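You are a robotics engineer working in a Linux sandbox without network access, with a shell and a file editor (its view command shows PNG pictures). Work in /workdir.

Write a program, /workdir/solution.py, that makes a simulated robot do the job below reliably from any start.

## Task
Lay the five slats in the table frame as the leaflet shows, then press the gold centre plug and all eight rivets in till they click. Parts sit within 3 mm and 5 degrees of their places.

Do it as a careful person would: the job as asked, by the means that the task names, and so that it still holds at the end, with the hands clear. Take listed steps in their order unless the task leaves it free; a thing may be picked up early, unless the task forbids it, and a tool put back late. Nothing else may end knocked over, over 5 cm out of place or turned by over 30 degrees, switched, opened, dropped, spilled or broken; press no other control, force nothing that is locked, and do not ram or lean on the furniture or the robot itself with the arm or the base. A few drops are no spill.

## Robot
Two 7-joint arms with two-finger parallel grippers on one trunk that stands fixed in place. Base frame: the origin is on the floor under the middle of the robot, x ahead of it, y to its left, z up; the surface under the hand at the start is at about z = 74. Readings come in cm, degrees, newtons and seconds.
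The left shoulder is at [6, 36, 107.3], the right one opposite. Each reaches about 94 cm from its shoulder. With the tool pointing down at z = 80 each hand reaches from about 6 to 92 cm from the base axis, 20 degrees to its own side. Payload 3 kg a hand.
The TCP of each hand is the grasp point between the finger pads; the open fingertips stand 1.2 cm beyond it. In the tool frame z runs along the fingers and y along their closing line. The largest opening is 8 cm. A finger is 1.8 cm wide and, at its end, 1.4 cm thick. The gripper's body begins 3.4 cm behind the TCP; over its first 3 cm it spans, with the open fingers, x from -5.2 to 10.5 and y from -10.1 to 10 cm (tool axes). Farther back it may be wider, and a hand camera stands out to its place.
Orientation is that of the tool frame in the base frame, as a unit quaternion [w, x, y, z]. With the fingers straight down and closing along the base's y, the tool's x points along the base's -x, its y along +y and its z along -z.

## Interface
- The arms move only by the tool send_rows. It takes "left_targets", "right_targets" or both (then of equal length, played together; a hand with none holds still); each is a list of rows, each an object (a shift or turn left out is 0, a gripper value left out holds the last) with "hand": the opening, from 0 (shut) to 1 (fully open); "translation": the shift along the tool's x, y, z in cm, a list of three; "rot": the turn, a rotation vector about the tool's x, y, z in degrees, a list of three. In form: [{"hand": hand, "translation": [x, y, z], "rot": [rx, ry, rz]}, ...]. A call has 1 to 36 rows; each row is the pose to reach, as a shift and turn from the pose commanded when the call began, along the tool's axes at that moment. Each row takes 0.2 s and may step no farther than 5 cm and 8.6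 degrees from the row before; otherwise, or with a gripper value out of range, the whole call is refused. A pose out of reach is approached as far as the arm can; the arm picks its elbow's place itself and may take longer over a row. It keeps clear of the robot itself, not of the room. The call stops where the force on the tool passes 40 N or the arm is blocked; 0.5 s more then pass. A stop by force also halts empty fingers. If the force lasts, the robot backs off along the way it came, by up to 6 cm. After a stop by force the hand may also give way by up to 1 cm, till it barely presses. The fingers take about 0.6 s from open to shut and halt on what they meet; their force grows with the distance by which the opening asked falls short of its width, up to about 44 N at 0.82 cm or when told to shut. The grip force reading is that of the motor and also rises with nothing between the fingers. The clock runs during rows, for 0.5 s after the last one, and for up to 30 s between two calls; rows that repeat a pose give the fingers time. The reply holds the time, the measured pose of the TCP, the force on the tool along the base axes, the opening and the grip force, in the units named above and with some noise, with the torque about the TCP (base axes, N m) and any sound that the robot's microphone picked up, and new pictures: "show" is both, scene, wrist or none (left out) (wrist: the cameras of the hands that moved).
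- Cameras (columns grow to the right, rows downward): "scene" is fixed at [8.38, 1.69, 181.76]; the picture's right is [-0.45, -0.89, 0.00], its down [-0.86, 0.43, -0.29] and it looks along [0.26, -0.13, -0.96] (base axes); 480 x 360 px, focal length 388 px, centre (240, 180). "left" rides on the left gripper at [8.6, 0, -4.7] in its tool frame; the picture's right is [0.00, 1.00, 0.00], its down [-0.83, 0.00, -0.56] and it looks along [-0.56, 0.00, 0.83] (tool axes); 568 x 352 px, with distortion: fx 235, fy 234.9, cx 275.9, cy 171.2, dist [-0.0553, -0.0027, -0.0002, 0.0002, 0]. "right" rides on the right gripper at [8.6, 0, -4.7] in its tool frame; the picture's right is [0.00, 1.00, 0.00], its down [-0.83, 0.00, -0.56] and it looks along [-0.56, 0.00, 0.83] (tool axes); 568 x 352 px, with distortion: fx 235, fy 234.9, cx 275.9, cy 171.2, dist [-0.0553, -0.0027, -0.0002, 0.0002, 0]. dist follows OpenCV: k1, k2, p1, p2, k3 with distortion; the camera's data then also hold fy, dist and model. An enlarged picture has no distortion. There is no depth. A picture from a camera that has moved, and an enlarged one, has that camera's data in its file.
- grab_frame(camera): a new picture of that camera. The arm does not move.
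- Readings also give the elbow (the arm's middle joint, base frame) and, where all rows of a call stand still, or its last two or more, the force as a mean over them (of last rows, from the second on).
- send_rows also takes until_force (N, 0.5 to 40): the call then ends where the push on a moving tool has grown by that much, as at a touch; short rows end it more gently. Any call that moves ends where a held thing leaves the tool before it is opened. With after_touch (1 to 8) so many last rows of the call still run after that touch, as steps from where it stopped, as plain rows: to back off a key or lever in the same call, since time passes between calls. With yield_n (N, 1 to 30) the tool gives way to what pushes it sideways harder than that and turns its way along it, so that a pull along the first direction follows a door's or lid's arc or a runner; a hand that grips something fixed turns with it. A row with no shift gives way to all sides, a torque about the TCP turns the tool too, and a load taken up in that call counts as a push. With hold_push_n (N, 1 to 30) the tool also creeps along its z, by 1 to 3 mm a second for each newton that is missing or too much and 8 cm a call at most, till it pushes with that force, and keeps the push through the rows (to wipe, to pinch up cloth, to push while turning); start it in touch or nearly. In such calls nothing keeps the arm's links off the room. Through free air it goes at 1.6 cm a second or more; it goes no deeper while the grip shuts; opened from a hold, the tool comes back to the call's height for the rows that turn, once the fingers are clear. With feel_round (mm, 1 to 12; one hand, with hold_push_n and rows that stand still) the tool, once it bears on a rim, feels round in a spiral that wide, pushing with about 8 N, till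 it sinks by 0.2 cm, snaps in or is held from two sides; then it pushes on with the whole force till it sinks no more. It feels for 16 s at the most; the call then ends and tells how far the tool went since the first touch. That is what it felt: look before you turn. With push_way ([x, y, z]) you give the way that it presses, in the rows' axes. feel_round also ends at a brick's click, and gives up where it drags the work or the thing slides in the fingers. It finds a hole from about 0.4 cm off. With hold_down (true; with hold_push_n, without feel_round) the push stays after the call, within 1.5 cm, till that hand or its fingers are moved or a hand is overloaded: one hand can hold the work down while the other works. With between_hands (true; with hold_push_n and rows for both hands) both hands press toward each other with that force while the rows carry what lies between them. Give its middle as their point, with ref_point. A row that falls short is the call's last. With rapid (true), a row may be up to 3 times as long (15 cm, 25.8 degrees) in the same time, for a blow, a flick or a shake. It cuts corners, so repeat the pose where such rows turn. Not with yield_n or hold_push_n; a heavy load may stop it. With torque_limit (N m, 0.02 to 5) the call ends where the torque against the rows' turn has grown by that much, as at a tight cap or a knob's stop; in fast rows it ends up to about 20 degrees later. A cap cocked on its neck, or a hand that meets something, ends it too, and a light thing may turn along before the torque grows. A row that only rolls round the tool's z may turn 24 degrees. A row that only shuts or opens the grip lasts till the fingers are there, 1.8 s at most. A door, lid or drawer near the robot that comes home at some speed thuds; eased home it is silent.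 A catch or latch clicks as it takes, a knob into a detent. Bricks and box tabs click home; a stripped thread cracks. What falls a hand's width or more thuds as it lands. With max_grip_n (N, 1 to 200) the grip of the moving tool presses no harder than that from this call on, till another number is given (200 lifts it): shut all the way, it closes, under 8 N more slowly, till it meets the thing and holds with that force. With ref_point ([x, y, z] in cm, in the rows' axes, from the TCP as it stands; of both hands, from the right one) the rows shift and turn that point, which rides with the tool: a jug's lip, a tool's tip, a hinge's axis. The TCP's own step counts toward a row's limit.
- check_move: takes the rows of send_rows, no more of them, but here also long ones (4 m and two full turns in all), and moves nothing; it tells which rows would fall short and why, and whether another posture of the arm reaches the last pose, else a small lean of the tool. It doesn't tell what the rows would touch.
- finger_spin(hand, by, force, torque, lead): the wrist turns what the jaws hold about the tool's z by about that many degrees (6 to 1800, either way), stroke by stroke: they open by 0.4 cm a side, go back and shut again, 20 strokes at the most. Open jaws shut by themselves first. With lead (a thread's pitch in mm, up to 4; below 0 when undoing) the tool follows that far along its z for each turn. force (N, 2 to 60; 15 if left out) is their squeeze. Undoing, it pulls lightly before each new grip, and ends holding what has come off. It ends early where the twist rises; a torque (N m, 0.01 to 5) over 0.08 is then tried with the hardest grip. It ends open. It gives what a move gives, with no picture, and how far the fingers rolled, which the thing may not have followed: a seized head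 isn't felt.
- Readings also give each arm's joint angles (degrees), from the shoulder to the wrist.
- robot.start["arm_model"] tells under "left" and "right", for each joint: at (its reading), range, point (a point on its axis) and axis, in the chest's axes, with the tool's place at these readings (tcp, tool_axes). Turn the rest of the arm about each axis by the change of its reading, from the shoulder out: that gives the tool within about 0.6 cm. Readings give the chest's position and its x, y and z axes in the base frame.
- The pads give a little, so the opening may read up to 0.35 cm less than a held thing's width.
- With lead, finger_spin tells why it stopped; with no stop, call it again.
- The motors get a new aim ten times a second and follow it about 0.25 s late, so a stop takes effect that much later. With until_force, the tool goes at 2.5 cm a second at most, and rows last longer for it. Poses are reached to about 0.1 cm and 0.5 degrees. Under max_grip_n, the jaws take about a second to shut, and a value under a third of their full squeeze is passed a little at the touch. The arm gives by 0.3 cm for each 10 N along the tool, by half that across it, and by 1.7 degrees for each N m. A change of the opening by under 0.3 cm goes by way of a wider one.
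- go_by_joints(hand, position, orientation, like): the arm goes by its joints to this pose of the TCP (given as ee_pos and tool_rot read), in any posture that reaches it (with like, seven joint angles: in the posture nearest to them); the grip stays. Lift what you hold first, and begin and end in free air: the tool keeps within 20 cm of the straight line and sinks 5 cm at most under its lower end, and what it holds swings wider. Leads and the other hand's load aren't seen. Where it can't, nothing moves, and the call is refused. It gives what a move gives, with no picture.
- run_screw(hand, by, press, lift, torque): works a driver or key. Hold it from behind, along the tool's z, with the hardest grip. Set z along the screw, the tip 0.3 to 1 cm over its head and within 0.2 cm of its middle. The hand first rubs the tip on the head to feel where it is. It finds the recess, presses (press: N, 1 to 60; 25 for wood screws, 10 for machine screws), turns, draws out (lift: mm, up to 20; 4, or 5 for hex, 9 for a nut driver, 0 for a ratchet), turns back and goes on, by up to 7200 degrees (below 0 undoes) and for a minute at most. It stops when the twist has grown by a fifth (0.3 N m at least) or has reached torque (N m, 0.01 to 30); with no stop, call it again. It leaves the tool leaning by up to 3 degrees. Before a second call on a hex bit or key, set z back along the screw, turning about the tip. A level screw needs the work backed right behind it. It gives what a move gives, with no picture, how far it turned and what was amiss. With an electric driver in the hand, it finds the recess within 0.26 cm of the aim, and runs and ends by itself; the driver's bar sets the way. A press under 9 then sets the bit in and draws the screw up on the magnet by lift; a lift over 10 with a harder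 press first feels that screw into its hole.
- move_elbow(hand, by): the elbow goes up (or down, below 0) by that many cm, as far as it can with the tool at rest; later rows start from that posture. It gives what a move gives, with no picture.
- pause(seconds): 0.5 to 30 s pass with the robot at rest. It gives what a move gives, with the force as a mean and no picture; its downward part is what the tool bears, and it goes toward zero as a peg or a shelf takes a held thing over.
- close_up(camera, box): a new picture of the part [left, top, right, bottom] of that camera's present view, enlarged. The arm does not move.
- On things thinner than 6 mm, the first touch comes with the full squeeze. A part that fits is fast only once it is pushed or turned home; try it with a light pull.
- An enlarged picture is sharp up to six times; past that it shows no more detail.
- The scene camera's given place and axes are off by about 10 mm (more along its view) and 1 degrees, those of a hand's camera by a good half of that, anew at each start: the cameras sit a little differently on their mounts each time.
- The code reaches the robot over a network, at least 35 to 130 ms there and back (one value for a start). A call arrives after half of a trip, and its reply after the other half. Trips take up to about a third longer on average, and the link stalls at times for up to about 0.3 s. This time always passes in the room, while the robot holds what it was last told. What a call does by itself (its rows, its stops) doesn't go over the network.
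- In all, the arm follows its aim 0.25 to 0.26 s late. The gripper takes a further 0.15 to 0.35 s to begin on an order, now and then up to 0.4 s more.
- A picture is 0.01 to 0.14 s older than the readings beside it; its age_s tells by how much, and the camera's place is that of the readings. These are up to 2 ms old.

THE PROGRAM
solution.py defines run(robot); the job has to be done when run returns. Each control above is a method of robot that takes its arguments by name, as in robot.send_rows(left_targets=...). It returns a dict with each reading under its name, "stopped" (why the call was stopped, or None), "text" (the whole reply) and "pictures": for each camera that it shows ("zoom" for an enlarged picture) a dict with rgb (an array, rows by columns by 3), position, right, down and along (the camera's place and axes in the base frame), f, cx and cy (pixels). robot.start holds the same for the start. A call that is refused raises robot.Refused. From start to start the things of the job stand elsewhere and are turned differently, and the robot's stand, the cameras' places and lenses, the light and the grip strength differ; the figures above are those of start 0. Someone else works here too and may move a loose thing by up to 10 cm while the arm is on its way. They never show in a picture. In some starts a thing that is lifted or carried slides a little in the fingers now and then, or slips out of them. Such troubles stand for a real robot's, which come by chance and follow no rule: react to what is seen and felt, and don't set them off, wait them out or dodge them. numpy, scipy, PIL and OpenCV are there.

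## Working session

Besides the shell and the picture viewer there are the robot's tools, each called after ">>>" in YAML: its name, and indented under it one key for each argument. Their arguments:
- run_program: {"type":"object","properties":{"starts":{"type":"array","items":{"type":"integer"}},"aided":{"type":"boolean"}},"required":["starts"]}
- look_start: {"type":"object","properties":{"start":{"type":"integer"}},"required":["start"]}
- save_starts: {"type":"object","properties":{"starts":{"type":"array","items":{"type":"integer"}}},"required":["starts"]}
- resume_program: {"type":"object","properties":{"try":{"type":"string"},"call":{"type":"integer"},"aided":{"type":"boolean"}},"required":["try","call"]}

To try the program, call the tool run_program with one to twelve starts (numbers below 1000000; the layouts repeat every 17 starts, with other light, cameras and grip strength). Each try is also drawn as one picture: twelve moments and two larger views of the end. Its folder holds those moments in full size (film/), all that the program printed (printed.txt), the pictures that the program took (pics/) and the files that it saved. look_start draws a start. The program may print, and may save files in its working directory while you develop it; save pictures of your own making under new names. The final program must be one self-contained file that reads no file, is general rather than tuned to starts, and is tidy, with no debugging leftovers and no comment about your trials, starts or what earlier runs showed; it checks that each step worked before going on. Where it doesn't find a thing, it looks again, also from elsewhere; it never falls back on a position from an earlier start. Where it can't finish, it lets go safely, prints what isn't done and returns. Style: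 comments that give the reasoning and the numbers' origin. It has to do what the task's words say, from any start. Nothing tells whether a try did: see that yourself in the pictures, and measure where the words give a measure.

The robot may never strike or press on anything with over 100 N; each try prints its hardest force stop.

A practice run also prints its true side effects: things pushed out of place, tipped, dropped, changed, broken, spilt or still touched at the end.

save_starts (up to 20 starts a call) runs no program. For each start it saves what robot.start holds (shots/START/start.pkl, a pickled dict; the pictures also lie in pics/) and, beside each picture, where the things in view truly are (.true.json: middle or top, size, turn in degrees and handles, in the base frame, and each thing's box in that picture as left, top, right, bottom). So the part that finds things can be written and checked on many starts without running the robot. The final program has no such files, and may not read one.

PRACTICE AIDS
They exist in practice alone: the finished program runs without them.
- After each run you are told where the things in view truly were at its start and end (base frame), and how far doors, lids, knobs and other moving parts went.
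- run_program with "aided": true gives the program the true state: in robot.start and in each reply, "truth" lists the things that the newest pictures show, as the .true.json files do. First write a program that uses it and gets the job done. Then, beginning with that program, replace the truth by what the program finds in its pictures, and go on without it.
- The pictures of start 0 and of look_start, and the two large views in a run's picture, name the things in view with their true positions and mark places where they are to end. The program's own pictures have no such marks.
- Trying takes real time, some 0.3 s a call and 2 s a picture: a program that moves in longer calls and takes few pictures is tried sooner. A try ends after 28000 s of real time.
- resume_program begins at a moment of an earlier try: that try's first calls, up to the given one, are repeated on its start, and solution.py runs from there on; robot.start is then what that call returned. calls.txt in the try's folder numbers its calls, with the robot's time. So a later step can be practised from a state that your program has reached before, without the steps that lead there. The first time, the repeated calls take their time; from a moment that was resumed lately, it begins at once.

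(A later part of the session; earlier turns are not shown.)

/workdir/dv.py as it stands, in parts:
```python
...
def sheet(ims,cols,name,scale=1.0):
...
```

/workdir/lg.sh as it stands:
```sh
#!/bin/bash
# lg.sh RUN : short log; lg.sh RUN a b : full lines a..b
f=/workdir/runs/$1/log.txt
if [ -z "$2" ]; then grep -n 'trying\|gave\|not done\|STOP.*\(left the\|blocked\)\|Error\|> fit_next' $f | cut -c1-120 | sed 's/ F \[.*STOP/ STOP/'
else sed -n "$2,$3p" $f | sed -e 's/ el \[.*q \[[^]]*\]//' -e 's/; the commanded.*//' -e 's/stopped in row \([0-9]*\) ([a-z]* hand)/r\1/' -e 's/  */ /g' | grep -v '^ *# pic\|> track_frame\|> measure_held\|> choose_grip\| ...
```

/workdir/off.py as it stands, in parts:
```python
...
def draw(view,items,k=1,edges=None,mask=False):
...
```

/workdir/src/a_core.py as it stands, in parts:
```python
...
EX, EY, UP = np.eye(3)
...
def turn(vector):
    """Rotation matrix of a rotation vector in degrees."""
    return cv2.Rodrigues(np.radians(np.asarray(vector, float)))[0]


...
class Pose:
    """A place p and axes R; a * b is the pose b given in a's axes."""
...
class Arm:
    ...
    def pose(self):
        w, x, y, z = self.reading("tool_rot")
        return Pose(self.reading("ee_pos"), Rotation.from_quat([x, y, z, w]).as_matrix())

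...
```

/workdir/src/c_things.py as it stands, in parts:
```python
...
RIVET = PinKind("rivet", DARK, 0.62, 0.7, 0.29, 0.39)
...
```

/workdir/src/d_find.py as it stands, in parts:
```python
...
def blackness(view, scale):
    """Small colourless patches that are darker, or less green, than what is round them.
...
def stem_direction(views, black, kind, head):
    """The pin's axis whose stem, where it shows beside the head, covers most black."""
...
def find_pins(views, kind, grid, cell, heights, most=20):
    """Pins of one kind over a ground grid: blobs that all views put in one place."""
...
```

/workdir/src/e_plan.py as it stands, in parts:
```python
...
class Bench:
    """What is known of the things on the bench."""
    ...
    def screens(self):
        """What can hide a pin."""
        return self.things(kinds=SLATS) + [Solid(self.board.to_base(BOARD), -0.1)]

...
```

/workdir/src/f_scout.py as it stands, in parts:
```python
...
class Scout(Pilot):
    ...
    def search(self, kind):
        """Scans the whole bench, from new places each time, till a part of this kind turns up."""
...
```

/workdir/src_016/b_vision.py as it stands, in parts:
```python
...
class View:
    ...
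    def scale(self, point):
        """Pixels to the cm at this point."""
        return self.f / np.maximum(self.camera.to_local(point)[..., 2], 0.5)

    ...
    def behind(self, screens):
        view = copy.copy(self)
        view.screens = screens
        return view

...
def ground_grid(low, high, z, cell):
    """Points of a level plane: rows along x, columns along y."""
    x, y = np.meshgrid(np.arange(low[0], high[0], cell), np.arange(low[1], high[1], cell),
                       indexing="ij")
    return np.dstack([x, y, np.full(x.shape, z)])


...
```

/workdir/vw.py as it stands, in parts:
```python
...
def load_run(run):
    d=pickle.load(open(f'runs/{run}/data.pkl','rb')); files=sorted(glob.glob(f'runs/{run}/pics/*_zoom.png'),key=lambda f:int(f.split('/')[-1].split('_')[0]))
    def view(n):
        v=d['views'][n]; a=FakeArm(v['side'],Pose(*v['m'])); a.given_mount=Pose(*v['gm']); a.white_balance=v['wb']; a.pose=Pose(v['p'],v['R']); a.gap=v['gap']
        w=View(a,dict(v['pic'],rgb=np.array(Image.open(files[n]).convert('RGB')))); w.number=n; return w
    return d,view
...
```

>>> run_program:
  starts: [8,10,11,12,14,16]
  aided: true

```text
start 8: the program ran to its end; ended at 4417 s after 1831 calls; force stops 1, the hardest at 40 N; side effects: none; picture: runs/017_start8/film.png
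truly, at the start (base frame, cm): long teak slat middle [46.0, 17.2, 75.8], turned -90.0 degrees; middling teak slat middle [46.0, 24.2, 75.8], turned 90.0 degrees; middling teak slat middle [46.0, -23.2, 75.8], turned -90.0 degrees; short teak slat middle [46.0, 31.2, 75.8], turned 90.0 degrees; short teak slat middle [46.0, -30.2, 75.8], turned -90.0 degrees; black push rivet middle [39.3, 44.1, 75.5], turned 170.0 degrees; black push rivet middle [62.0, 37.5, 76.6], turned -18.0 degrees; black push rivet middle [56.0, 46.7, 75.5], turned -91.0 degrees; black push rivet middle [61.1, 34.3, 76.6], turned 177.0 degrees; black push rivet middle [57.6, -35.6, 76.6], turned 76.0 degrees; black push rivet middle [44.9, -46.8, 75.5], turned -154.0 degrees; black push rivet middle [62.8, -23.3, 76.6], turned 70.0 degrees; black push rivet middle [57.0, -44.9, 76.6], turned 84.0 degrees; gold centre plug middle [49.5, -45.3, 76.6], turned 170.0 degrees; table leaflet middle [77.7, -1.5, 87.3], turned -94.0 degrees; side table frame middle [46.0, -3.0, 77.1], turned -90.0 degrees
truly, at the end (base frame, cm): long teak slat middle [46.0, -3.0, 79.2], turned -90.0 degrees; middling teak slat middle [46.0, 2.5, 79.2], turned 90.0 degrees; middling teak slat middle [46.1, -8.4, 79.2], turned -90.0 degrees; short teak slat middle [46.0, 8.0, 79.2], turned 90.0 degrees; short teak slat middle [46.0, -14.0, 79.2], turned -90.0 degrees; black push rivet middle [51.2, 8.0, 79.3], turned 170.0 degrees; black push rivet middle [51.2, 2.5, 79.3], turned -62.0 degrees; black push rivet middle [58.3, 1.2, 76.6], turned 12.0 degrees; black push rivet middle [40.8, 8.0, 79.3], turned -115.0 degrees; black push rivet middle [51.2, -14.0, 79.3], turned 76.0 degrees; black push rivet middle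 [40.8, -14.0, 79.3], turned 146.0 degrees; black push rivet middle [40.8, -8.5, 79.3], turned 78.0 degrees; black push rivet middle [51.2, -8.5, 79.3], turned 84.0 degrees; gold centre plug middle [46.0, -3.0, 79.3], turned 171.0 degrees
trying again: stopped in row 6 (left hand): the held thing left the tool
trying: DROP middling slat [  5.  -19.2   8. ]
trying again: the middling slat is no longer square in the fingers
trying again: the middling slat had to be moved for a better grip
trying again: the middling slat had to be moved for a better grip
trying: DROP plug [  3.  -37.5   8. ]
trying again: the plug is no longer square in the fingers
trying: DROP rivet [ 5.3 -5.5  8.1]
trying again: the rivet is no longer square in the fingers
trying: DROP rivet [ 8.2 35.1  8. ]
trying again: the rivet is no longer square in the fingers
trying: DROP rivet [ 5.8 12.   8. ]
trying again: the rivet is no longer square in the fingers
trying: DROP rivet [14.5 36.5  8.1]
trying again: the rivet is no longer square in the fingers
trying again: the rivet had to be moved for a better grip
trying again: the rivet is not where it was
trying again: the rivet is not where it was
trying again: the rivet is not where it was
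trying again: the rivet is not where it was
trying again: the rivet is not where it was
trying again: the rivet is not where it was
trying again: the rivet is not where it was
trying again: the rivet is not where it was
trying again: the rivet is not where it was
trying again: the rivet is not where it was
trying again: the rivet is not where it was
gave up: no rivet is to be found
not done: rivet
pictures 436 calls 1395 snaps 8 other sounds [" ['thud'"]

start 10: the program ran to its end; ended at 2447 s after 965 calls; force stops 0; side effects: none; picture: runs/017_start10/film.png
truly, at the start (base frame, cm): long teak slat middle [61.0, 27.2, 75.8], turned -90.0 degrees; middling teak slat middle [73.7, 36.9, 75.8], turned 89.0 degrees; middling teak slat middle [61.0, -13.2, 75.8], turned -90.0 degrees; short teak slat middle [46.1, 52.2, 75.6], turned 180.0 degrees; short teak slat middle [61.0, -20.2, 75.8], turned -90.0 degrees; black push rivet middle [59.1, 50.9, 75.5], turned -65.0 degrees; black push rivet middle [48.8, 32.4, 76.6], turned -65.0 degrees; black push rivet middle [76.3, 51.0, 75.5], turned 128.0 degrees; black push rivet middle [60.1, 54.0, 75.5], turned -18.0 degrees; black push rivet middle [75.6, -33.1, 76.6], turned 130.0 degrees; black push rivet middle [68.9, -34.3, 76.6], turned -138.0 degrees; black push rivet middle [61.1, -40.3, 75.5], turned -110.0 degrees; black push rivet middle [57.8, -24.9, 76.6], turned -133.0 degrees; gold centre plug middle [55.8, -37.1, 75.5], turned 134.0 degrees; side table frame middle [61.0, 7.0, 77.1], turned -90.0 degrees; table job board middle [61.0, 7.0, 75.7], turned -90.0 degrees
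truly, at the end (base frame, cm): long teak slat middle [61.0, 7.1, 79.2], turned -90.0 degrees; middling teak slat middle [61.0, 12.5, 79.2], turned 90.0 degrees; middling teak slat middle [61.0, 1.5, 79.2], turned -90.0 degrees; short teak slat middle [60.9, 18.1, 79.2], turned 90.0 degrees; short teak slat middle [61.0, -4.0, 79.2], turned -90.0 degrees; black push rivet middle [55.8, 18.0, 79.3], turned -148.0 degrees; black push rivet middle [51.6, 14.0, 75.7], turned 147.0 degrees; black push rivet middle [55.8, 12.5, 79.3], turned 66.0 degrees; black push rivet middle [66.2, 18.0, 79.3], turned -73.0 degrees; black push rivet middle [67.4, -2.0, 80.2], turned -151.0 degrees; black push rivet middle [66.2, 1.5, 79.3], turned -153.0 degrees; black push rivet middle [66.2, -4.0, 79.3], turned -112.0 degrees; black push rivet middle [66.2, 12.5, 79.3], turned 137.0 degrees; gold centre plug middle [61.0, 7.0, 79.3], turned 134.0 degrees
trying: DROP middling slat [12.5 29.   8. ]
trying again: the middling slat is no longer square in the fingers
trying: DROP short slat [  0.1 -17.3   7.8]
trying again: the short slat is no longer square in the fingers
trying again: the short slat had to be moved for a better grip
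trying: DROP short slat [-12.1  39.2   7.8]
trying again: the short slat is no longer square in the fingers
trying: DROP rivet [  7.  -12.4   7.7]
trying again: the rivet is no longer square in the fingers
trying again: there is no room for the fingers round the rivet
trying again: there is no room for the fingers round the rivet
trying: DROP rivet [ -3.  -30.6   8. ]
trying again: the rivet is no longer square in the fingers
trying: DROP rivet [ 7.4 17.3  8.1]
trying again: the rivet is no longer square in the fingers
trying: DROP rivet [-11.   23.2   8. ]
trying again: the rivet is no longer square in the fingers
trying: DROP rivet [-7.2 11.7  7.8]
trying again: the rivet is no longer square in the fingers
trying again: the rivet is not where it was
trying again: there is no room for the fingers round the rivet
trying again: there is no room for the fingers round the rivet
trying again: the rivet is not where it was
trying again: the rivet is not where it was
trying again: the rivet is not where it was
trying again: there is no room for the fingers round the rivet
trying again: there is no room for the fingers round the rivet
trying again: there is no room for the fingers round the rivet
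trying again: there is no room for the fingers round the rivet
trying again: there is no room for the fingers round the rivet
trying again: there is no room for the fingers round the rivet
gave up: there is no room for the fingers round the rivet
not done: rivet, rivet
pictures 220 calls 745 snaps 7 other sounds [" ['thud'"]

start 11: the program ran to its end; ended at 3586 s after 1494 calls; force stops 0; side effects: none; picture: runs/017_start11/film.png
truly, at the start (base frame, cm): long teak slat middle [51.0, 17.2, 75.8], turned -90.0 degrees; middling teak slat middle [51.0, 24.2, 75.8], turned 90.0 degrees; middling teak slat middle [51.0, -23.2, 75.8], turned -90.0 degrees; short teak slat middle [44.5, 32.6, 75.8], turned 94.0 degrees; short teak slat middle [51.0, -30.2, 75.8], turned -90.0 degrees; black push rivet middle [58.6, 47.2, 75.5], turned -141.0 degrees; black push rivet middle [47.7, 43.5, 75.5], turned -155.0 degrees; black push rivet middle [58.3, 30.0, 76.6], turned -178.0 degrees; black push rivet middle [53.3, 41.1, 75.5], turned 130.0 degrees; black push rivet middle [46.5, -43.5, 76.6], turned -129.0 degrees; black push rivet middle [63.5, -40.5, 76.6], turned -149.0 degrees; black push rivet middle [59.5, -45.0, 76.6], turned 4.0 degrees; black push rivet middle [39.7, -35.5, 76.6], turned 76.0 degrees; gold centre plug middle [54.0, -50.1, 75.5], turned 43.0 degrees; side table frame middle [51.0, -3.0, 77.1], turned -90.0 degrees; table job board middle [51.0, -3.0, 75.7], turned -90.0 degrees
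truly, at the end (base frame, cm): long teak slat middle [51.0, -2.9, 79.2], turned -90.0 degrees; middling teak slat middle [51.1, 2.5, 79.2], turned 90.0 degrees; middling teak slat middle [51.0, -8.5, 79.2], turned -90.0 degrees; short teak slat middle [50.9, 8.1, 79.2], turned 90.0 degrees; short teak slat middle [51.0, -13.9, 79.2], turned -90.0 degrees; black push rivet middle [56.2, 8.0, 79.3], turned 126.0 degrees; black push rivet middle [56.2, 2.5, 79.3], turned -153.0 degrees; black push rivet middle [45.8, 8.0, 79.3], turned -169.0 degrees; black push rivet middle [54.3, 40.8, 75.1], turned -113.0 degrees; black push rivet middle [45.8, -14.0, 79.3], turned -150.0 degrees; black push rivet middle [56.2, -8.5, 79.3], turned 17.0 degrees; black push rivet middle [56.2, -14.0, 79.3], turned 72.0 degrees; gold centre plug middle [51.0, -3.0, 79.3], turned 44.0 degrees
trying: DROP middling slat [0.1 5.6 7.8]
trying again: the middling slat is no longer square in the fingers
trying: DROP rivet [ -1.5 -30.5   7.9]
trying again: the rivet is no longer square in the fingers
trying: DROP rivet [ -5.2 -10.8   8. ]
trying again: the rivet is no longer square in the fingers
trying: DROP rivet [ 6.7 26.5  8. ]
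trying again: the rivet is no longer square in the fingers
trying: DROP rivet [ 0.9 28.1  7.8]
trying again: the rivet is no longer square in the fingers
trying: DROP rivet [ 2.  43.2  8. ]
trying again: the rivet is no longer square in the fingers
trying again: the rivet is not where it was
trying again: the rivet is not where it was
trying again: the rivet is not where it was
trying again: there is no room for the fingers round the rivet
trying again: the rivet is not where it was
trying again: the rivet is not where it was
trying again: the rivet is not where it was
gave up: no rivet is to be found
not done: rivet, rivet
pictures 347 calls 1147 snaps 7 other sounds []

start 12: the program ran to its end; ended at 1548 s after 740 calls; force stops 0; side effects: none; picture: runs/017_start12/film.png
truly, at the start (base frame, cm): long teak slat middle [56.0, 12.2, 75.8], turned -90.0 degrees; middling teak slat middle [56.0, 19.2, 75.8], turned 90.0 degrees; middling teak slat middle [56.0, -28.2, 75.8], turned -90.0 degrees; short teak slat middle [71.4, 39.1, 75.5], turned 14.0 degrees; short teak slat middle [56.0, -35.2, 75.8], turned -90.0 degrees; black push rivet middle [49.5, 38.8, 75.5], turned 4.0 degrees; black push rivet middle [42.1, 31.7, 76.6], turned -45.0 degrees; black push rivet middle [58.4, 38.3, 75.5], turned 113.0 degrees; black push rivet middle [49.2, 26.8, 76.6], turned -84.0 degrees; black push rivet middle [46.8, -46.3, 76.6], turned -149.0 degrees; black push rivet middle [58.4, -49.6, 76.6], turned 108.0 degrees; black push rivet middle [51.4, -55.7, 75.5], turned -32.0 degrees; black push rivet middle [70.5, -41.3, 76.6], turned 84.0 degrees; gold centre plug middle [63.1, -52.0, 75.5], turned 93.0 degrees; side table frame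 middle [56.0, -8.0, 77.1], turned -90.0 degrees; table job board middle [56.0, -8.0, 75.7], turned -90.0 degrees
truly, at the end (base frame, cm): long teak slat middle [55.9, -8.0, 79.2], turned -90.0 degrees; middling teak slat middle [56.0, -2.5, 79.2], turned 90.0 degrees; middling teak slat middle [56.0, -13.5, 79.2], turned -90.0 degrees; short teak slat middle [56.1, 3.0, 79.2], turned 89.0 degrees; short teak slat middle [56.0, -19.0, 79.2], turned -90.0 degrees; black push rivet middle [50.8, -2.5, 79.3], turned -35.0 degrees; black push rivet middle [50.8, 3.0, 79.3], turned -44.0 degrees; black push rivet middle [50.8, -13.5, 79.3], turned 106.0 degrees; black push rivet middle [61.2, 3.0, 79.3], turned 165.0 degrees; black push rivet middle [50.8, -19.0, 79.3], turned 26.0 degrees; black push rivet middle [61.2, -2.5, 79.3], turned 122.0 degrees; black push rivet middle [61.2, -13.5, 79.3], turned -32.0 degrees; black push rivet middle [61.2, -19.0, 79.3], turned 81.0 degrees; gold centre plug middle [56.0, -8.0, 79.3], turned 93.0 degrees
trying: DROP long slat [-0.   8.3  8. ]
trying again: the long slat is no longer square in the fingers
trying again: stopped in row 10 (left hand): the arm was blocked
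trying: DROP short slat [  0.  -11.9   8. ]
trying again: the short slat is no longer square in the fingers
trying: DROP rivet [  5.1 -11.    8. ]
trying again: the rivet is no longer square in the fingers
trying: DROP rivet [ -6.2 -17.7   7.9]
trying again: the rivet is no longer square in the fingers
trying again: the rivet had to be moved for a better grip
trying again: the hole in the short slat is not where it was
trying: DROP rivet [ 2.2 16.9  8. ]
trying again: the rivet is no longer square in the fingers
trying: DROP rivet [-5.8 22.1  8. ]
trying again: the rivet is no longer square in the fingers
trying again: the rivet had to be moved for a better grip
done: all slats laid, all pins home
pictures 148 calls 592 snaps 9 other sounds [" ['pop'"]

start 14: the program ran to its end; ended at 2065 s after 1066 calls; force stops 0; side effects: none; picture: runs/017_start14/film.png
truly, at the start (base frame, cm): long teak slat middle [56.0, 12.2, 75.8], turned -90.0 degrees; middling teak slat middle [56.0, 19.2, 75.8], turned 90.0 degrees; middling teak slat middle [56.0, -28.2, 75.8], turned -90.0 degrees; short teak slat middle [56.0, 26.2, 75.8], turned 90.0 degrees; short teak slat middle [56.0, -35.2, 75.8], turned -90.0 degrees; black push rivet middle [59.9, 38.2, 75.5], turned -37.0 degrees; black push rivet middle [48.0, 39.7, 75.5], turned 103.0 degrees; black push rivet middle [40.4, 24.9, 76.6], turned 18.0 degrees; black push rivet middle [58.5, 42.4, 75.5], turned 108.0 degrees; black push rivet middle [51.6, -44.9, 76.6], turned -76.0 degrees; black push rivet middle [47.9, -50.0, 76.6], turned 69.0 degrees; black push rivet middle [53.2, -49.7, 76.6], turned -153.0 degrees; black push rivet middle [64.0, -46.3, 76.6], turned -124.0 degrees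; gold centre plug middle [39.4, -44.2, 76.6], turned 167.0 degrees; side table frame middle [56.0, -8.0, 77.1], turned -90.0 degrees; table job board middle [56.0, -8.0, 75.7], turned -90.0 degrees
truly, at the end (base frame, cm): long teak slat middle [55.9, -8.0, 79.2], turned 90.0 degrees; middling teak slat middle [56.0, -2.5, 79.2], turned 90.0 degrees; middling teak slat middle [56.0, -13.5, 79.2], turned -90.0 degrees; short teak slat middle [56.0, 3.0, 79.2], turned 90.0 degrees; short teak slat middle [56.1, -19.0, 79.2], turned -90.0 degrees; black push rivet middle [61.2, 3.0, 79.3], turned 8.0 degrees; black push rivet middle [51.5, 37.6, 75.5], turned 86.0 degrees; black push rivet middle [50.8, -13.5, 79.3], turned -31.0 degrees; black push rivet middle [50.8, 3.0, 79.3], turned 14.0 degrees; black push rivet middle [61.2, -2.5, 79.3], turned 174.0 degrees; black push rivet middle [61.2, -19.0, 79.3], turned 69.0 degrees; black push rivet middle [61.2, -13.5, 79.3], turned -168.0 degrees; black push rivet middle [50.8, -19.0, 79.3], turned 14.0 degrees; gold centre plug middle [56.0, -8.0, 79.3], turned 167.0 degrees
trying: DROP long slat [ 0.1 19.3  8. ]
trying again: the long slat is no longer square in the fingers
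trying again: the long slat had to be moved for a better grip
trying: DROP short slat [  0.1 -22.7   8.1]
trying again: the short slat is no longer square in the fingers
trying: DROP short slat [ 0.1 33.2  7.9]
trying again: the short slat is no longer square in the fingers
trying: DROP plug [-14.5 -31.5   7.9]
trying again: the plug is no longer square in the fingers
trying: DROP rivet [  6.1 -17.9   8. ]
trying again: the rivet is no longer square in the fingers
trying: DROP rivet [ -5.1 -19.5   8. ]
trying again: the rivet is no longer square in the fingers
trying: DROP rivet [-7.6 46.8  8.1]
trying again: the rivet is no longer square in the fingers
trying again: the rivet had to be moved for a better grip
trying again: the rivet had to be moved for a better grip
trying: DROP rivet [-5.6  6.4  8. ]
trying again: the rivet is no longer square in the fingers
trying again: the rivet had to be moved for a better grip
trying again: the rivet had to be moved for a better grip
trying again: the rivet had to be moved for a better grip
trying again: the rivet had to be moved for a better grip
trying again: the rivet had to be moved for a better grip
trying again: the rivet had to be moved for a better grip
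trying again: the rivet had to be moved for a better grip
trying again: stopped in row 1 (left hand): the held thing left the tool
trying again: the rivet had to be moved for a better grip
trying again: the rivet had to be moved for a better grip
trying again: the rivet had to be moved for a better grip
trying again: the rivet had to be moved for a better grip
gave up: the rivet had to be moved for a better grip
not done: rivet
pictures 199 calls 867 snaps 8 other sounds [" ['thud'", " ['thud'"]

start 16: the program ran to its end; ended at 1616 s after 822 calls; force stops 0; side effects: none; picture: runs/017_start16/film.png
truly, at the start (base frame, cm): long teak slat middle [61.0, 17.2, 75.8], turned -90.0 degrees; middling teak slat middle [64.0, 23.9, 75.8], turned 96.0 degrees; middling teak slat middle [61.0, -23.2, 75.8], turned -90.0 degrees; short teak slat middle [61.0, 31.2, 75.8], turned 90.0 degrees; short teak slat middle [61.0, -30.2, 75.8], turned -90.0 degrees; black push rivet middle [66.7, 47.0, 75.5], turned 91.0 degrees; black push rivet middle [63.6, 46.5, 75.5], turned 25.0 degrees; black push rivet middle [71.2, 41.0, 75.5], turned -128.0 degrees; black push rivet middle [49.9, 41.1, 75.5], turned -95.0 degrees; black push rivet middle [75.5, -39.5, 76.6], turned 34.0 degrees; black push rivet middle [74.2, -34.9, 76.6], turned -82.0 degrees; black push rivet middle [69.6, -49.0, 75.5], turned -83.0 degrees; black push rivet middle [51.3, -40.8, 76.6], turned 30.0 degrees; gold centre plug middle [46.4, -38.6, 76.6], turned 145.0 degrees; side table frame middle [61.0, -3.0, 77.1], turned -90.0 degrees; table job board middle [61.0, -3.0, 75.7], turned -90.0 degrees
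truly, at the end (base frame, cm): long teak slat middle [60.9, -3.0, 79.2], turned -90.0 degrees; middling teak slat middle [61.0, 2.4, 79.2], turned 90.0 degrees; middling teak slat middle [61.0, -8.5, 79.2], turned -90.0 degrees; short teak slat middle [61.0, 8.0, 79.2], turned 90.0 degrees; short teak slat middle [61.1, -14.0, 79.2], turned -90.0 degrees; black push rivet middle [66.2, 8.0, 79.3], turned 49.0 degrees; black push rivet middle [55.8, 2.5, 79.3], turned 56.0 degrees; black push rivet middle [55.8, -8.5, 79.3], turned -158.0 degrees; black push rivet middle [55.8, 8.0, 79.3], turned -80.0 degrees; black push rivet middle [66.2, 2.5, 79.3], turned -66.0 degrees; black push rivet middle [66.2, -8.5, 79.3], turned -79.0 degrees; black push rivet middle [55.8, -14.0, 79.3], turned -74.0 degrees; black push rivet middle [66.2, -14.0, 79.3], turned -39.0 degrees; gold centre plug middle [61.0, -3.0, 79.3], turned 145.0 degrees
trying: DROP middling slat [ 0.8 10.5  7.9]
trying again: the middling slat is no longer square in the fingers
trying again: the hole in the long slat is not where it was
trying again: the hole in the long slat is not where it was
trying: DROP rivet [ -1.8 -23.7   7.9]
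trying again: the rivet is no longer square in the fingers
trying again: the rivet had to be moved for a better grip
trying: DROP rivet [  8.3 -43.1   8. ]
trying again: the rivet is no longer square in the fingers
trying: DROP rivet [ 11.3 -22.2   8. ]
trying again: the rivet is no longer square in the fingers
trying again: the rivet had to be moved for a better grip
trying: DROP rivet [ 5.3 27.5  7.9]
trying again: the rivet is no longer square in the fingers
trying: DROP rivet [ 1.1 40.8  7.9]
trying again: the rivet is no longer square in the fingers
done: all slats laid, all pins home
pictures 156 calls 666 snaps 9 other sounds []
```

```bash
cd /workdir && ./lg.sh 017_start14 | tail -22; grep -n 'choose_grip\|resting_pose\|< measure \|> pick' runs/017_start14/log.txt | tail -75 | grep -v '> choose\|> resting' | cut -c1-170
```

```text
1718:> fit_next rivet
1754:trying again: the rivet had to be moved for a better grip
1757:> fit_next rivet
1793:trying again: the rivet had to be moved for a better grip
1796:> fit_next rivet
1833:trying again: the rivet had to be moved for a better grip
1836:> fit_next rivet
1872:trying again: the rivet had to be moved for a better grip
1875:> fit_next rivet
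1904:   . t1852   l 7 [52.5  38.23 86.64] y15 l30 F [ 0.2 -0.5  0.3] gap 0.00 el [ 25.  37. 134.] q [ -2  21  -2 121   7
1908:trying again: stopped in row 1 (left hand): the held thing left the tool; the commanded pose is now the measured on
1924:> fit_next rivet
1963:trying again: the rivet had to be moved for a better grip
1966:> fit_next rivet
2001:trying again: the rivet had to be moved for a better grip
2004:> fit_next rivet
2039:trying again: the rivet had to be moved for a better grip
2042:> fit_next rivet
2078:trying again: the rivet had to be moved for a better grip
2081:> fit_next rivet
2116:gave up: the rivet had to be moved for a better grip
2119:not done: rivet
1692:  < choose_grip [left, Grip(P[-0.6   0.    2.24] y114.8 l30.1 open 2.2 c2.5)]  cpu 0.1
1693:  > pick <rivet P[51.78 38.28 74.5 ] y76.9 l0.2 q0.97 f4> left Grip(P[-0.6   0.    2.24] y114.8 l30.1 open 2.2 c2.5)
1707:   < resting_pose P[51.78 38.28 74.5 ] y76.9 l0.2  cpu 1.2
1726:  < measure <rivet P[51.86 38.3  74.5 ] y76.8 l0.2 q0.97 f0>  cpu 0.6
1733:  < choose_grip [left, Grip(P[-0.6   0.    2.24] y114.8 l30.2 open 2.2 c2.5)]  cpu 0.1
1734:  > pick <rivet P[51.86 38.3  74.5 ] y76.8 l0.2 q0.97 f5> left Grip(P[-0.6   0.    2.24] y114.8 l30.2 open 2.2 c2.5)
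1746:   < resting_pose P[51.86 38.3  74.5 ] y76.8 l0.2  cpu 1.4
1765:  < measure <rivet P[51.8  38.16 74.52] y76.9 l0.2 q0.97 f0>  cpu 0.9
1772:  < choose_grip [left, Grip(P[-0.6   0.    2.24] y114.7 l29.9 open 2.2 c2.5)]  cpu 0.1
1773:  > pick <rivet P[51.8  38.16 74.52] y76.9 l0.2 q0.97 f6> left Grip(P[-0.6   0.    2.24] y114.7 l29.9 open 2.2 c2.5)
1785:   < resting_pose P[51.8  38.16 74.52] y76.9 l0.2  cpu 1.6
1804:  < measure <rivet P[51.85 37.93 74.49] y76.8 l0.2 q0.98 f0>  cpu 1.1
1811:  < choose_grip [left, Grip(P[-0.6   0.    2.24] y114.8 l30.2 open 2.2 c2.5)]  cpu 0.1
1812:  > pick <rivet P[51.85 37.93 74.49] y76.8 l0.2 q0.97 f7> left Grip(P[-0.6   0.    2.24] y114.8 l30.2 open 2.2 c2.5)
1825:   < resting_pose P[51.85 37.93 74.49] y76.8 l0.2  cpu 1.5
1844:  < measure <rivet P[51.94 37.95 74.5 ] y76.9 l0.1 q0.97 f0>  cpu 1.1
1851:  < choose_grip [left, Grip(P[-0.6   0.    2.24] y114.8 l30.0 open 2.2 c2.5)]  cpu 0.2
1852:  > pick <rivet P[51.94 37.95 74.5 ] y76.9 l0.1 q0.97 f8> left Grip(P[-0.6   0.    2.24] y114.8 l30.0 open 2.2 c2.5)
1864:   < resting_pose P[51.94 37.95 74.5 ] y76.9 l0.1  cpu 1.9
1883:  < measure <rivet P[51.93 38.06 74.49] y-178.0 l0.1 q0.96 f0>  cpu 0.8
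1890:  < choose_grip [left, Grip(P[-0.6   0.    2.24] y15.0 l30.1 open 2.2 c2.5)]  cpu 0.1
1891:  > pick <rivet P[51.93 38.06 74.49] y-178.0 l0.1 q0.97 f9> left Grip(P[-0.6   0.    2.24] y15.0 l30.1 open 2.2 c2.5)
1902:   < resting_pose P[51.93 38.06 74.49] y-178.0 l0.1  cpu 1.5
1934:  < measure <rivet P[51.84 37.91 74.49] y76.9 l0.1 q0.98 f0>  cpu 0.7
1941:  < choose_grip [left, Grip(P[-0.6   0.    2.24] y114.8 l30.1 open 2.2 c2.5)]  cpu 0.1
1942:  > pick <rivet P[51.84 37.91 74.49] y76.9 l0.1 q0.98 f1> left Grip(P[-0.6   0.    2.24] y114.8 l30.1 open 2.2 c2.5)
1955:   < resting_pose P[51.84 37.91 74.49] y76.9 l0.1  cpu 1.4
1974:  < measure <rivet P[51.8  37.8  74.47] y76.8 l0.2 q0.97 f0>  cpu 0.6
1981:  < choose_grip [left, Grip(P[-0.6   0.    2.24] y114.8 l30.1 open 2.2 c2.5)]  cpu 0.1
1982:  > pick <rivet P[51.8  37.8  74.47] y76.8 l0.2 q0.98 f2> left Grip(P[-0.6   0.    2.24] y114.8 l30.1 open 2.2 c2.5)
1993:   < resting_pose P[51.8  37.8  74.47] y76.8 l0.2  cpu 1.3
2012:  < measure <rivet P[51.77 37.73 74.48] y-178.0 l0.1 q0.99 f0>  cpu 0.8
2019:  < choose_grip [left, Grip(P[-0.6   0.    2.24] y15.0 l30.0 open 2.2 c2.5)]  cpu 0.1
2020:  > pick <rivet P[51.77 37.73 74.48] y-178.0 l0.1 q0.98 f3> left Grip(P[-0.6   0.    2.24] y15.0 l30.0 open 2.2 c2.5)
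2031:   < resting_pose P[51.77 37.73 74.48] y-178.0 l0.1  cpu 1.7
2050:  < measure <rivet P[51.69 37.69 74.48] y-178.0 l0.3 q0.97 f0>  cpu 1.5
2057:  < choose_grip [left, Grip(P[-0.6   0.    2.24] y-91.8 l29.8 open 2.2 c2.5)]  cpu 0.2
2058:  > pick <rivet P[51.69 37.69 74.48] y-178.0 l0.3 q0.98 f4> left Grip(P[-0.6   0.    2.24] y-91.8 l29.8 open 2.2 c2.5)
2070:   < resting_pose P[51.69 37.69 74.48] y-178.0 l0.3  cpu 1.8
2089:  < measure <rivet P[51.5  37.62 74.5 ] y-178.0 l0.3 q0.96 f0>  cpu 1.1
2096:  < choose_grip [left, Grip(P[-0.6   0.    2.24] y15.0 l30.3 open 2.2 c2.5)]  cpu 0.2
2097:  > pick <rivet P[51.5  37.62 74.5 ] y-178.0 l0.3 q0.98 f5> left Grip(P[-0.6   0.    2.24] y15.0 l30.3 open 2.2 c2.5)
2108:   < resting_pose P[51.5  37.62 74.5 ] y-178.0 l0.3  cpu 1.8
```

```bash
cd /workdir && ./lg.sh 017_start11 | tail -32; grep -n 'DROP\|< scan\|^      <rivet\|< measure \|> measure \|> search\|^trying' runs/017_start11/log.txt | awk -F: '$1>1100' | cut -c1-130 | head -120
```

```text
882:trying: DROP rivet [ -5.2 -10.8   8. ]
889:trying again: the rivet is no longer square in the fingers
913:> fit_next rivet
972:> fit_next rivet
1008:trying: DROP rivet [ 6.7 26.5  8. ]
1015:trying again: the rivet is no longer square in the fingers
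1036:> fit_next rivet
1096:> fit_next rivet
1127:trying: DROP rivet [ 0.9 28.1  7.8]
1134:trying again: the rivet is no longer square in the fingers
1155:> fit_next rivet
1210:> fit_next rivet
1246:trying: DROP rivet [ 2.  43.2  8. ]
1253:trying again: the rivet is no longer square in the fingers
1273:> fit_next rivet
1283:trying again: the rivet is not where it was
1301:> fit_next rivet
1311:trying again: the rivet is not where it was
1331:> fit_next rivet
1391:> fit_next rivet
1427:trying again: the rivet is not where it was
1445:> fit_next rivet
1641:trying again: there is no room for the fingers round the rivet
1644:> fit_next rivet
1655:trying again: the rivet is not where it was
1673:> fit_next rivet
1840:trying again: the rivet is not where it was
1860:> fit_next rivet
2079:trying again: the rivet is not where it was
2097:> fit_next rivet
2372:gave up: no rivet is to be found
2378:not done: rivet, rivet
1106:  > measure [v99, v100] rivet P[47.65 43.53 76.51] y0.0 l0.0
1107:  < measure <rivet P[47.69 43.54 76.46] y0.0 l0.0 q0.94 f0>  cpu 1.0
1127:trying: DROP rivet [ 0.9 28.1  7.8]
1134:trying again: the rivet is no longer square in the fingers
1151: < scan None P[82.54 -1.62 73.92] y-3.0 l0.0
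1152:      <rivet P[53.28 41.09 76.44] y0.0 l0.0 q0.82 f0>
1153:      <rivet P[57.47 20.87 77.6 ] y0.0 l0.0 q0.93 f0>
1154:      <rivet P[51.97 20.8  75.85] y-2.3 l77.1 q0.92 f0> cpu 14.4
1163:  > measure [v107, v108] rivet P[51.97 20.8  75.85] y-2.3 l77.1
1164:  < measure <rivet P[51.99 20.79 75.88] y-2.1 l78.4 q0.91 f0>  cpu 0.6
1224:  > measure [v111, v112] rivet P[53.28 41.09 76.44] y0.0 l0.0
1225:  < measure <rivet P[53.25 41.12 76.53] y0.0 l0.0 q0.90 f0>  cpu 1.0
1246:trying: DROP rivet [ 2.  43.2  8. ]
1253:trying again: the rivet is no longer square in the fingers
1270: < scan None P[82.54 -1.62 73.92] y-3.0 l0.0
1271:      <rivet P[57.46 20.87 77.58] y0.0 l0.0 q0.93 f0>
1272:      <rivet P[53.76 41.6  74.75] y36.8 l73.5 q0.75 f0> cpu 15.5
1280:  > measure [v119, v120] rivet P[53.76 41.6  74.75] y36.8 l73.5
1283:trying again: the rivet is not where it was
1298: < scan None P[82.54 -1.62 73.92] y-3.0 l0.0
1299:      <rivet P[57.46 20.87 77.58] y0.0 l0.0 q0.93 f0>
1300:      <rivet P[53.73 41.58 74.67] y39.7 l68.1 q0.73 f1> cpu 12.4
1308:  > measure [v126, v127] rivet P[53.73 41.58 74.67] y39.7 l68.1
1311:trying again: the rivet is not where it was
1328: < scan None P[82.54 -1.62 73.92] y-3.0 l0.0
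1329:      <rivet P[57.46 20.87 77.58] y0.0 l0.0 q0.93 f0>
1330:      <rivet P[53.73 41.58 74.7 ] y47.8 l68.8 q0.73 f2> cpu 11.4
1342:  > measure [v133, v134] rivet P[57.46 20.87 77.58] y0.0 l0.0
1343:  < measure <rivet P[57.47 20.86 77.58] y0.0 l0.0 q0.94 f0>  cpu 0.6
1393:  > search rivet
1413:   < scan None P[82.43 -1.55 73.92] y-2.6 l0.0
1414:      <rivet P[53.78 41.61 74.76] y37.1 l72.6 q0.70 f2>
1415:      <rivet P[39.87  5.02 79.38] y10.6 l52.3 q0.67 f0> cpu 36.0
1424:  > measure [v142, v143] rivet P[39.87  5.02 79.38] y10.6 l52.3
1427:trying again: the rivet is not where it was
1443: < scan None P[82.43 -1.55 73.92] y-2.6 l0.0
1444:      <rivet P[53.78 41.61 74.76] y37.1 l72.6 q0.70 f2> cpu 29.8
1447:  > search rivet
1467:   < scan None P[82.37 -1.53 73.92] y-2.5 l0.0
1468:      <rivet P[53.76 41.64 74.46] y0.0 l0.0 q0.67 f2> cpu 34.4
1489:   < scan None P[82.54 -1.75 73.92] y-2.9 l0.0
1490:      <rivet P[53.76 41.64 74.46] y0.0 l0.0 q0.67 f2> cpu 34.0
1506:   < scan None P[82.54 -1.75 73.92] y-2.9 l0.0
1507:      <rivet P[53.76 41.64 74.46] y0.0 l0.0 q0.67 f2> cpu 28.8
1536:   < scan None P[82.57 -1.52 73.92] y-2.8 l0.0
1537:      <rivet P[53.77 41.66 74.35] y0.0 l0.0 q0.64 f2> cpu 31.0
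1558:   < scan None P[82.24 -1.41 73.92] y-1.9 l0.0
1559:      <rivet P[53.77 41.66 74.35] y0.0 l0.0 q0.64 f2> cpu 27.3
1582:   < scan None P[82.24 -1.41 73.92] y-1.9 l0.0
1583:      <rivet P[53.77 41.66 74.35] y0.0 l0.0 q0.64 f2> cpu 32.1
1601:   < scan None P[82.35 -1.42 73.92] y-2.6 l0.0
1602:      <rivet P[53.77 41.59 74.5 ] y-0.4 l8.8 q0.74 f2> cpu 27.3
1621:   < scan None P[82.48 -1.66 73.92] y-2.6 l0.0
1622:      <rivet P[53.77 41.59 74.5 ] y-0.4 l8.8 q0.74 f2>
1623:      <rivet P[ 62.22 -10.7   79.31] y3.4 l61.1 q0.73 f0> cpu 37.0
1629:  > measure [v189, v190] rivet P[ 62.22 -10.7   79.31] y3.4 l61.1
1630:  < measure <rivet P[ 62.94 -10.88  78.51] y0.0 l0.0 q0.90 f0>  cpu 1.1
1641:trying again: there is no room for the fingers round the rivet
1652:  > measure [v191, v192] rivet P[ 62.94 -10.88  78.51] y0.0 l0.0
1655:trying again: the rivet is not where it was
1671: < scan None P[82.48 -1.66 73.92] y-2.6 l0.0
1672:      <rivet P[53.77 41.59 74.5 ] y-0.4 l8.8 q0.74 f2> cpu 32.8
1675:  > search rivet
1702:   < scan None P[82.47 -1.55 73.92] y-2.8 l0.0
1703:      <rivet P[53.76 41.61 74.8 ] y0.0 l0.0 q0.68 f2> cpu 40.2
1724:   < scan None P[82.59 -1.65 73.92] y-2.8 l0.0
1725:      <rivet P[53.76 41.61 74.8 ] y0.0 l0.0 q0.68 f2> cpu 34.5
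1741:   < scan None P[82.59 -1.65 73.92] y-2.8 l0.0
1742:      <rivet P[53.76 41.61 74.8 ] y0.0 l0.0 q0.68 f2> cpu 40.9
1773:   < scan None P[82.51 -1.52 73.92] y-2.8 l0.0
1774:      <rivet P[53.74 41.63 74.33] y0.0 l0.0 q0.65 f2> cpu 34.3
1795:   < scan None P[82.28 -1.47 73.92] y-2.0 l0.0
1796:      <rivet P[53.74 41.63 74.33] y0.0 l0.0 q0.65 f2> cpu 19.4
1820:   < scan None P[82.28 -1.47 73.92] y-2.0 l0.0
1821:      <rivet P[53.74 41.63 74.33] y0.0 l0.0 q0.65 f2>
1822:      <rivet P[63.36 -5.66 79.52] y0.0 l0.0 q0.65 f0> cpu 23.3
1837:  > measure [v228, v229] rivet P[63.36 -5.66 79.52] y0.0 l0.0
1840:trying again: the rivet is not where it was
1858: < scan None P[82.28 -1.47 73.92] y-2.0 l0.0
1859:      <rivet P[53.74 41.63 74.33] y0.0 l0.0 q0.65 f2> cpu 21.8
1862:  > search rivet
1888:   < scan None P[82.39 -1.54 73.92] y-2.8 l0.0
1889:      <rivet P[53.75 41.61 74.52] y47.0 l70.2 q0.68 f2> cpu 31.0
1911:   < scan None P[82.55 -1.65 73.92] y-2.8 l0.0
1912:      <rivet P[53.75 41.61 74.52] y47.0 l70.2 q0.68 f2> cpu 24.4
1928:   < scan None P[82.55 -1.65 73.92] y-2.8 l0.0
1929:      <rivet P[53.75 41.61 74.52] y47.0 l70.2 q0.68 f2> cpu 24.0
1959:   < scan None P[82.51 -1.51 73.92] y-2.9 l0.0
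1960:      <rivet P[53.75 41.63 74.46] y38.1 l65.6 q0.69 f2> cpu 26.9
1981:   < scan None P[82.31 -1.46 73.92] y-1.9 l0.0
1982:      <rivet P[53.75 41.63 74.46] y38.1 l65.6 q0.69 f2> cpu 22.4
2005:   < scan None P[82.31 -1.46 73.92] y-1.9 l0.0
2006:      <rivet P[53.75 41.63 74.46] y38.1 l65.6 q0.69 f2> cpu 25.2
2024:   < scan None P[82.34 -1.44 73.92] y-2.5 l0.0
2025:      <rivet P[53.77 41.63 74.51] y-0.6 l10.8 q0.73 f2> cpu 24.6
2047:   < scan None P[82.49 -1.58 73.92] y-2.6 l0.0
2048:      <rivet P[53.77 41.63 74.51] y-0.6 l10.8 q0.73 f2> cpu 31.4
2062:   < scan None P[82.49 -1.58 73.92] y-2.6 l0.0
2063:      <rivet P[53.77 41.63 74.51] y-0.6 l10.8 q0.73 f2>
2064:      <rivet P[61.58  5.08 79.44] y-14.8 l54.0 q0.63 f0> cpu 32.3
2076:  > measure [v280, v281] rivet P[61.58  5.08 79.44] y-14.8 l54.0
2079:trying again: the rivet is not where it was
2095: < scan None P[82.49 -1.58 73.92] y-2.6 l0.0
2096:      <rivet P[53.77 41.63 74.51] y-0.6 l10.8 q0.73 f2> cpu 27.6
2099:  > search rivet
2118:   < scan None P[82.42 -1.57 73.92] y-2.7 l0.0
2119:      <rivet P[53.72 41.58 74.59] y38.1 l66.1 q0.68 f2> cpu 28.6
2143:   < scan None P[82.54 -1.63 73.92] y-2.9 l0.0
2144:      <rivet P[53.72 41.58 74.59] y38.1 l66.1 q0.68 f2> cpu 25.3
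2160:   < scan None P[82.54 -1.63 73.92] y-2.9 l0.0
2161:      <rivet P[53.72 41.58 74.59] y38.1 l66.1 q0.68 f2> cpu 22.1
2191:   < scan None P[82.53 -1.52 73.92] y-2.9 l0.0
2192:      <rivet P[53.76 41.61 74.52] y37.6 l64.0 q0.71 f2> cpu 25.5
2214:   < scan None P[82.28 -1.38 73.92] y-1.9 l0.0
2215:      <rivet P[53.76 41.61 74.52] y37.6 l64.0 q0.71 f2> cpu 18.3
2238:   < scan None P[82.28 -1.38 73.92] y-1.9 l0.0
2239:      <rivet P[53.76 41.61 74.52] y37.6 l64.0 q0.71 f2> cpu 27.5
2257:   < scan None P[82.34 -1.44 73.92] y-2.5 l0.0
2258:      <rivet P[53.72 41.55 74.61] y-0.4 l9.3 q0.74 f2> cpu 32.4
2280:   < scan None P[82.44 -1.53 73.92] y-2.5 l0.0
```

```bash
cd /workdir && python3 vw.py 017_start11 a.png 2 v119 v120 v126 v127 v189 v190; sed -n 882,912p runs/017_start11/log.txt | grep -v '\. t' | cut -c1-150
```

```text
trying: DROP rivet [ -5.2 -10.8   8. ]
  > hover right 4.70 [1.50, 2.50, 1.50]
   !! hover the rivet is no longer square in the fingers
  !! set_pin the rivet is no longer square in the fingers
 !! fit_next the rivet is no longer square in the fingers
trying again: the rivet is no longer square in the fingers
> recover
 > scan right [ 45.79 -13.77  75.02] [17, 17] 0
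  # picture 78 f210
  # picture 79 f230
  # picture 80 f210
  # picture 81 f235
  # picture 82 f233
 < scan None P[82.54 -1.62 73.92] y-3.0 l0.0
      <rivet P[58.26 30.01 77.56] y0.0 l0.0 q0.91 f0>
      <rivet P[58.56 47.22 76.46] y0.0 l0.0 q0.88 f0>
      <rivet P[47.65 43.53 76.51] y0.0 l0.0 q0.85 f0>
      <rivet P[53.28 41.09 76.44] y0.0 l0.0 q0.82 f0>
      <rivet P[ 63.54 -40.53  77.57] y0.0 l0.0 q0.92 f0> cpu 26.1
```

View /workdir/my/a.png

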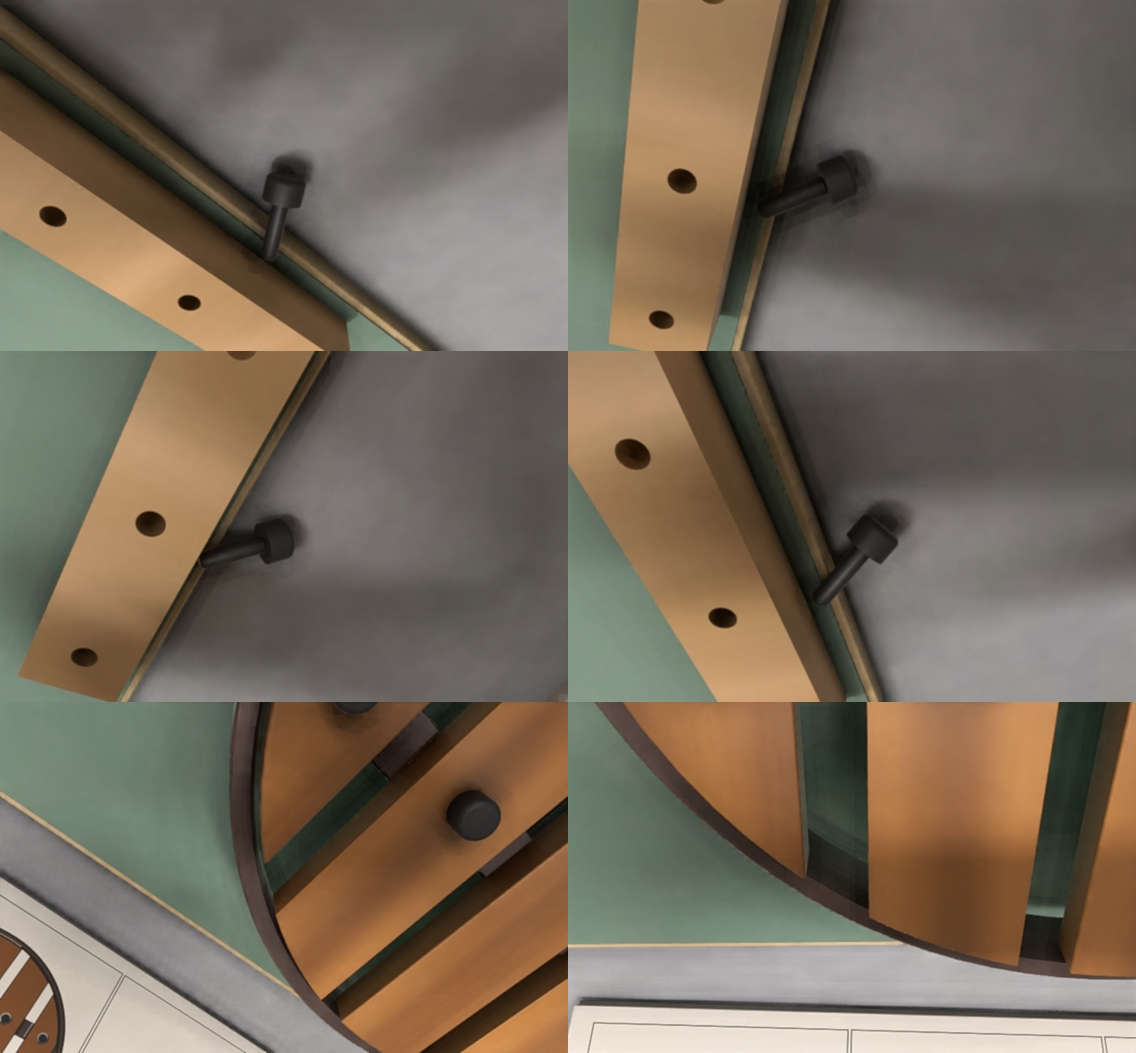

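```bash
cd /workdir && cat t25.py; cat > t31.py <<'EOF'
from vw import *
import re
def num(s): return np.array([float(x) for x in s.split()])
run='017_start11'; d,view=load_run(run); L=open(f'runs/{run}/log.txt').read().splitlines()
m=re.search(r'P\[(.*?)\] y(\S+)',[l for l in L if '< calibrate_camera' in l][0]); F=Pose(num(m[1]),turn(float(m[2])*UP))
B=Bench(F); ims=[]
RIVET.least_quality=0
for vs,p in (((119,120),[53.76,41.6,74.75]),((126,127),[53.73,41.58,74.67])):
    V=[view(n).behind(B.screens()) for n in vs]; p=np.array(p)
    grid=ground_grid(p-2.5,p+2.5,p[2],.15)
    for pin in find_pins(V,RIVET,grid,.15,np.arange(-1.2,1.3,.3),most=3): print(pin.pose.p,pin.pose.R[:,2],pin.quality)
    black=[blackness(v,float(v.scale(p))) for v in V]
    print('stem',stem_direction(V,black,RIVET,p))
    pin=find_pins(V,RIVET,grid,.15,np.arange(-1.2,1.3,.3),most=3)[0]
    for v,b in zip(V,black):
        ims+= [draw(v,[(pin.pose,RIVET.shapes)]), np.dstack([b*255]*3).astype(np.uint8)]
sheet(ims,4,'a.png')
EOF
python3 t31.py
```

```text
"""replay pin measures of logged runs"""
from vw import *
import re,sys
from multiprocessing import Pool
def num(s): return np.array([float(x) for x in s.split()])
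def go(run):
    d,view=load_run(run); L=open(f'runs/{run}/log.txt').read().splitlines(); out=[]
    m=re.search(r'P\[(.*?)\] y(\S+)',[l for l in L if '< calibrate_camera' in l][0]); F=Pose(num(m[1]),turn(float(m[2])*UP))
    s=Scout.__new__(Scout); s.bench=Bench(F)
    for p in SEATS: s.bench.fitted[p]=Part(p.kind,p.pose)
    for i,l in enumerate(L):
        m=re.search(r'> measure \[v(\d+), v(\d+)\] (rivet|plug) P\[(.*?)\]',l)
        if not m: continue
        o=re.search(r'< measure <\w+ P\[(.*?)\] y\S+ l(\S+) q(\S+)',L[i+1])
        r=s.measure([view(int(m[1])),view(int(m[2]))],RIVET if m[3]=='rivet' else PLUG,Pose(num(m[4])))
        new=r and (r.pose.p,round(angle_between(r.pose.R[:,2],UP)),round(r.quality,2))
        if bool(o)!=bool(r) or (o and (np.linalg.norm(num(o[1])-r.pose.p)>0.04 or abs(float(o[2])-new[1])>2)):
            out.append('%s v%s old %s new %s'%(run,m[1],o and o.groups(),new))
    return out
if __name__=='__main__':
    with Pool(2) as p:
        for o in p.imap(go,sys.argv[1:]):
            for l in o: print(l,flush=True)
[53.63 41.87 74.44] [-0.18 -0.22  0.96] 0.4632768361581921
[54.24 40.34 75.63] [0. 0. 1.] 0.39901477832512317
stem [-0.39  0.55 -0.74]
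[53.38 41.77 75.  ] [-0.25 -0.09  0.96] 0.6024844720496895
[55.18 40.09 75.76] [0. 0. 1.] 0.35570469798657717
[54.83 41.28 73.23] [-0.27  0.16  0.95] 0.5
stem [-0.29  0.78 -0.55]
```

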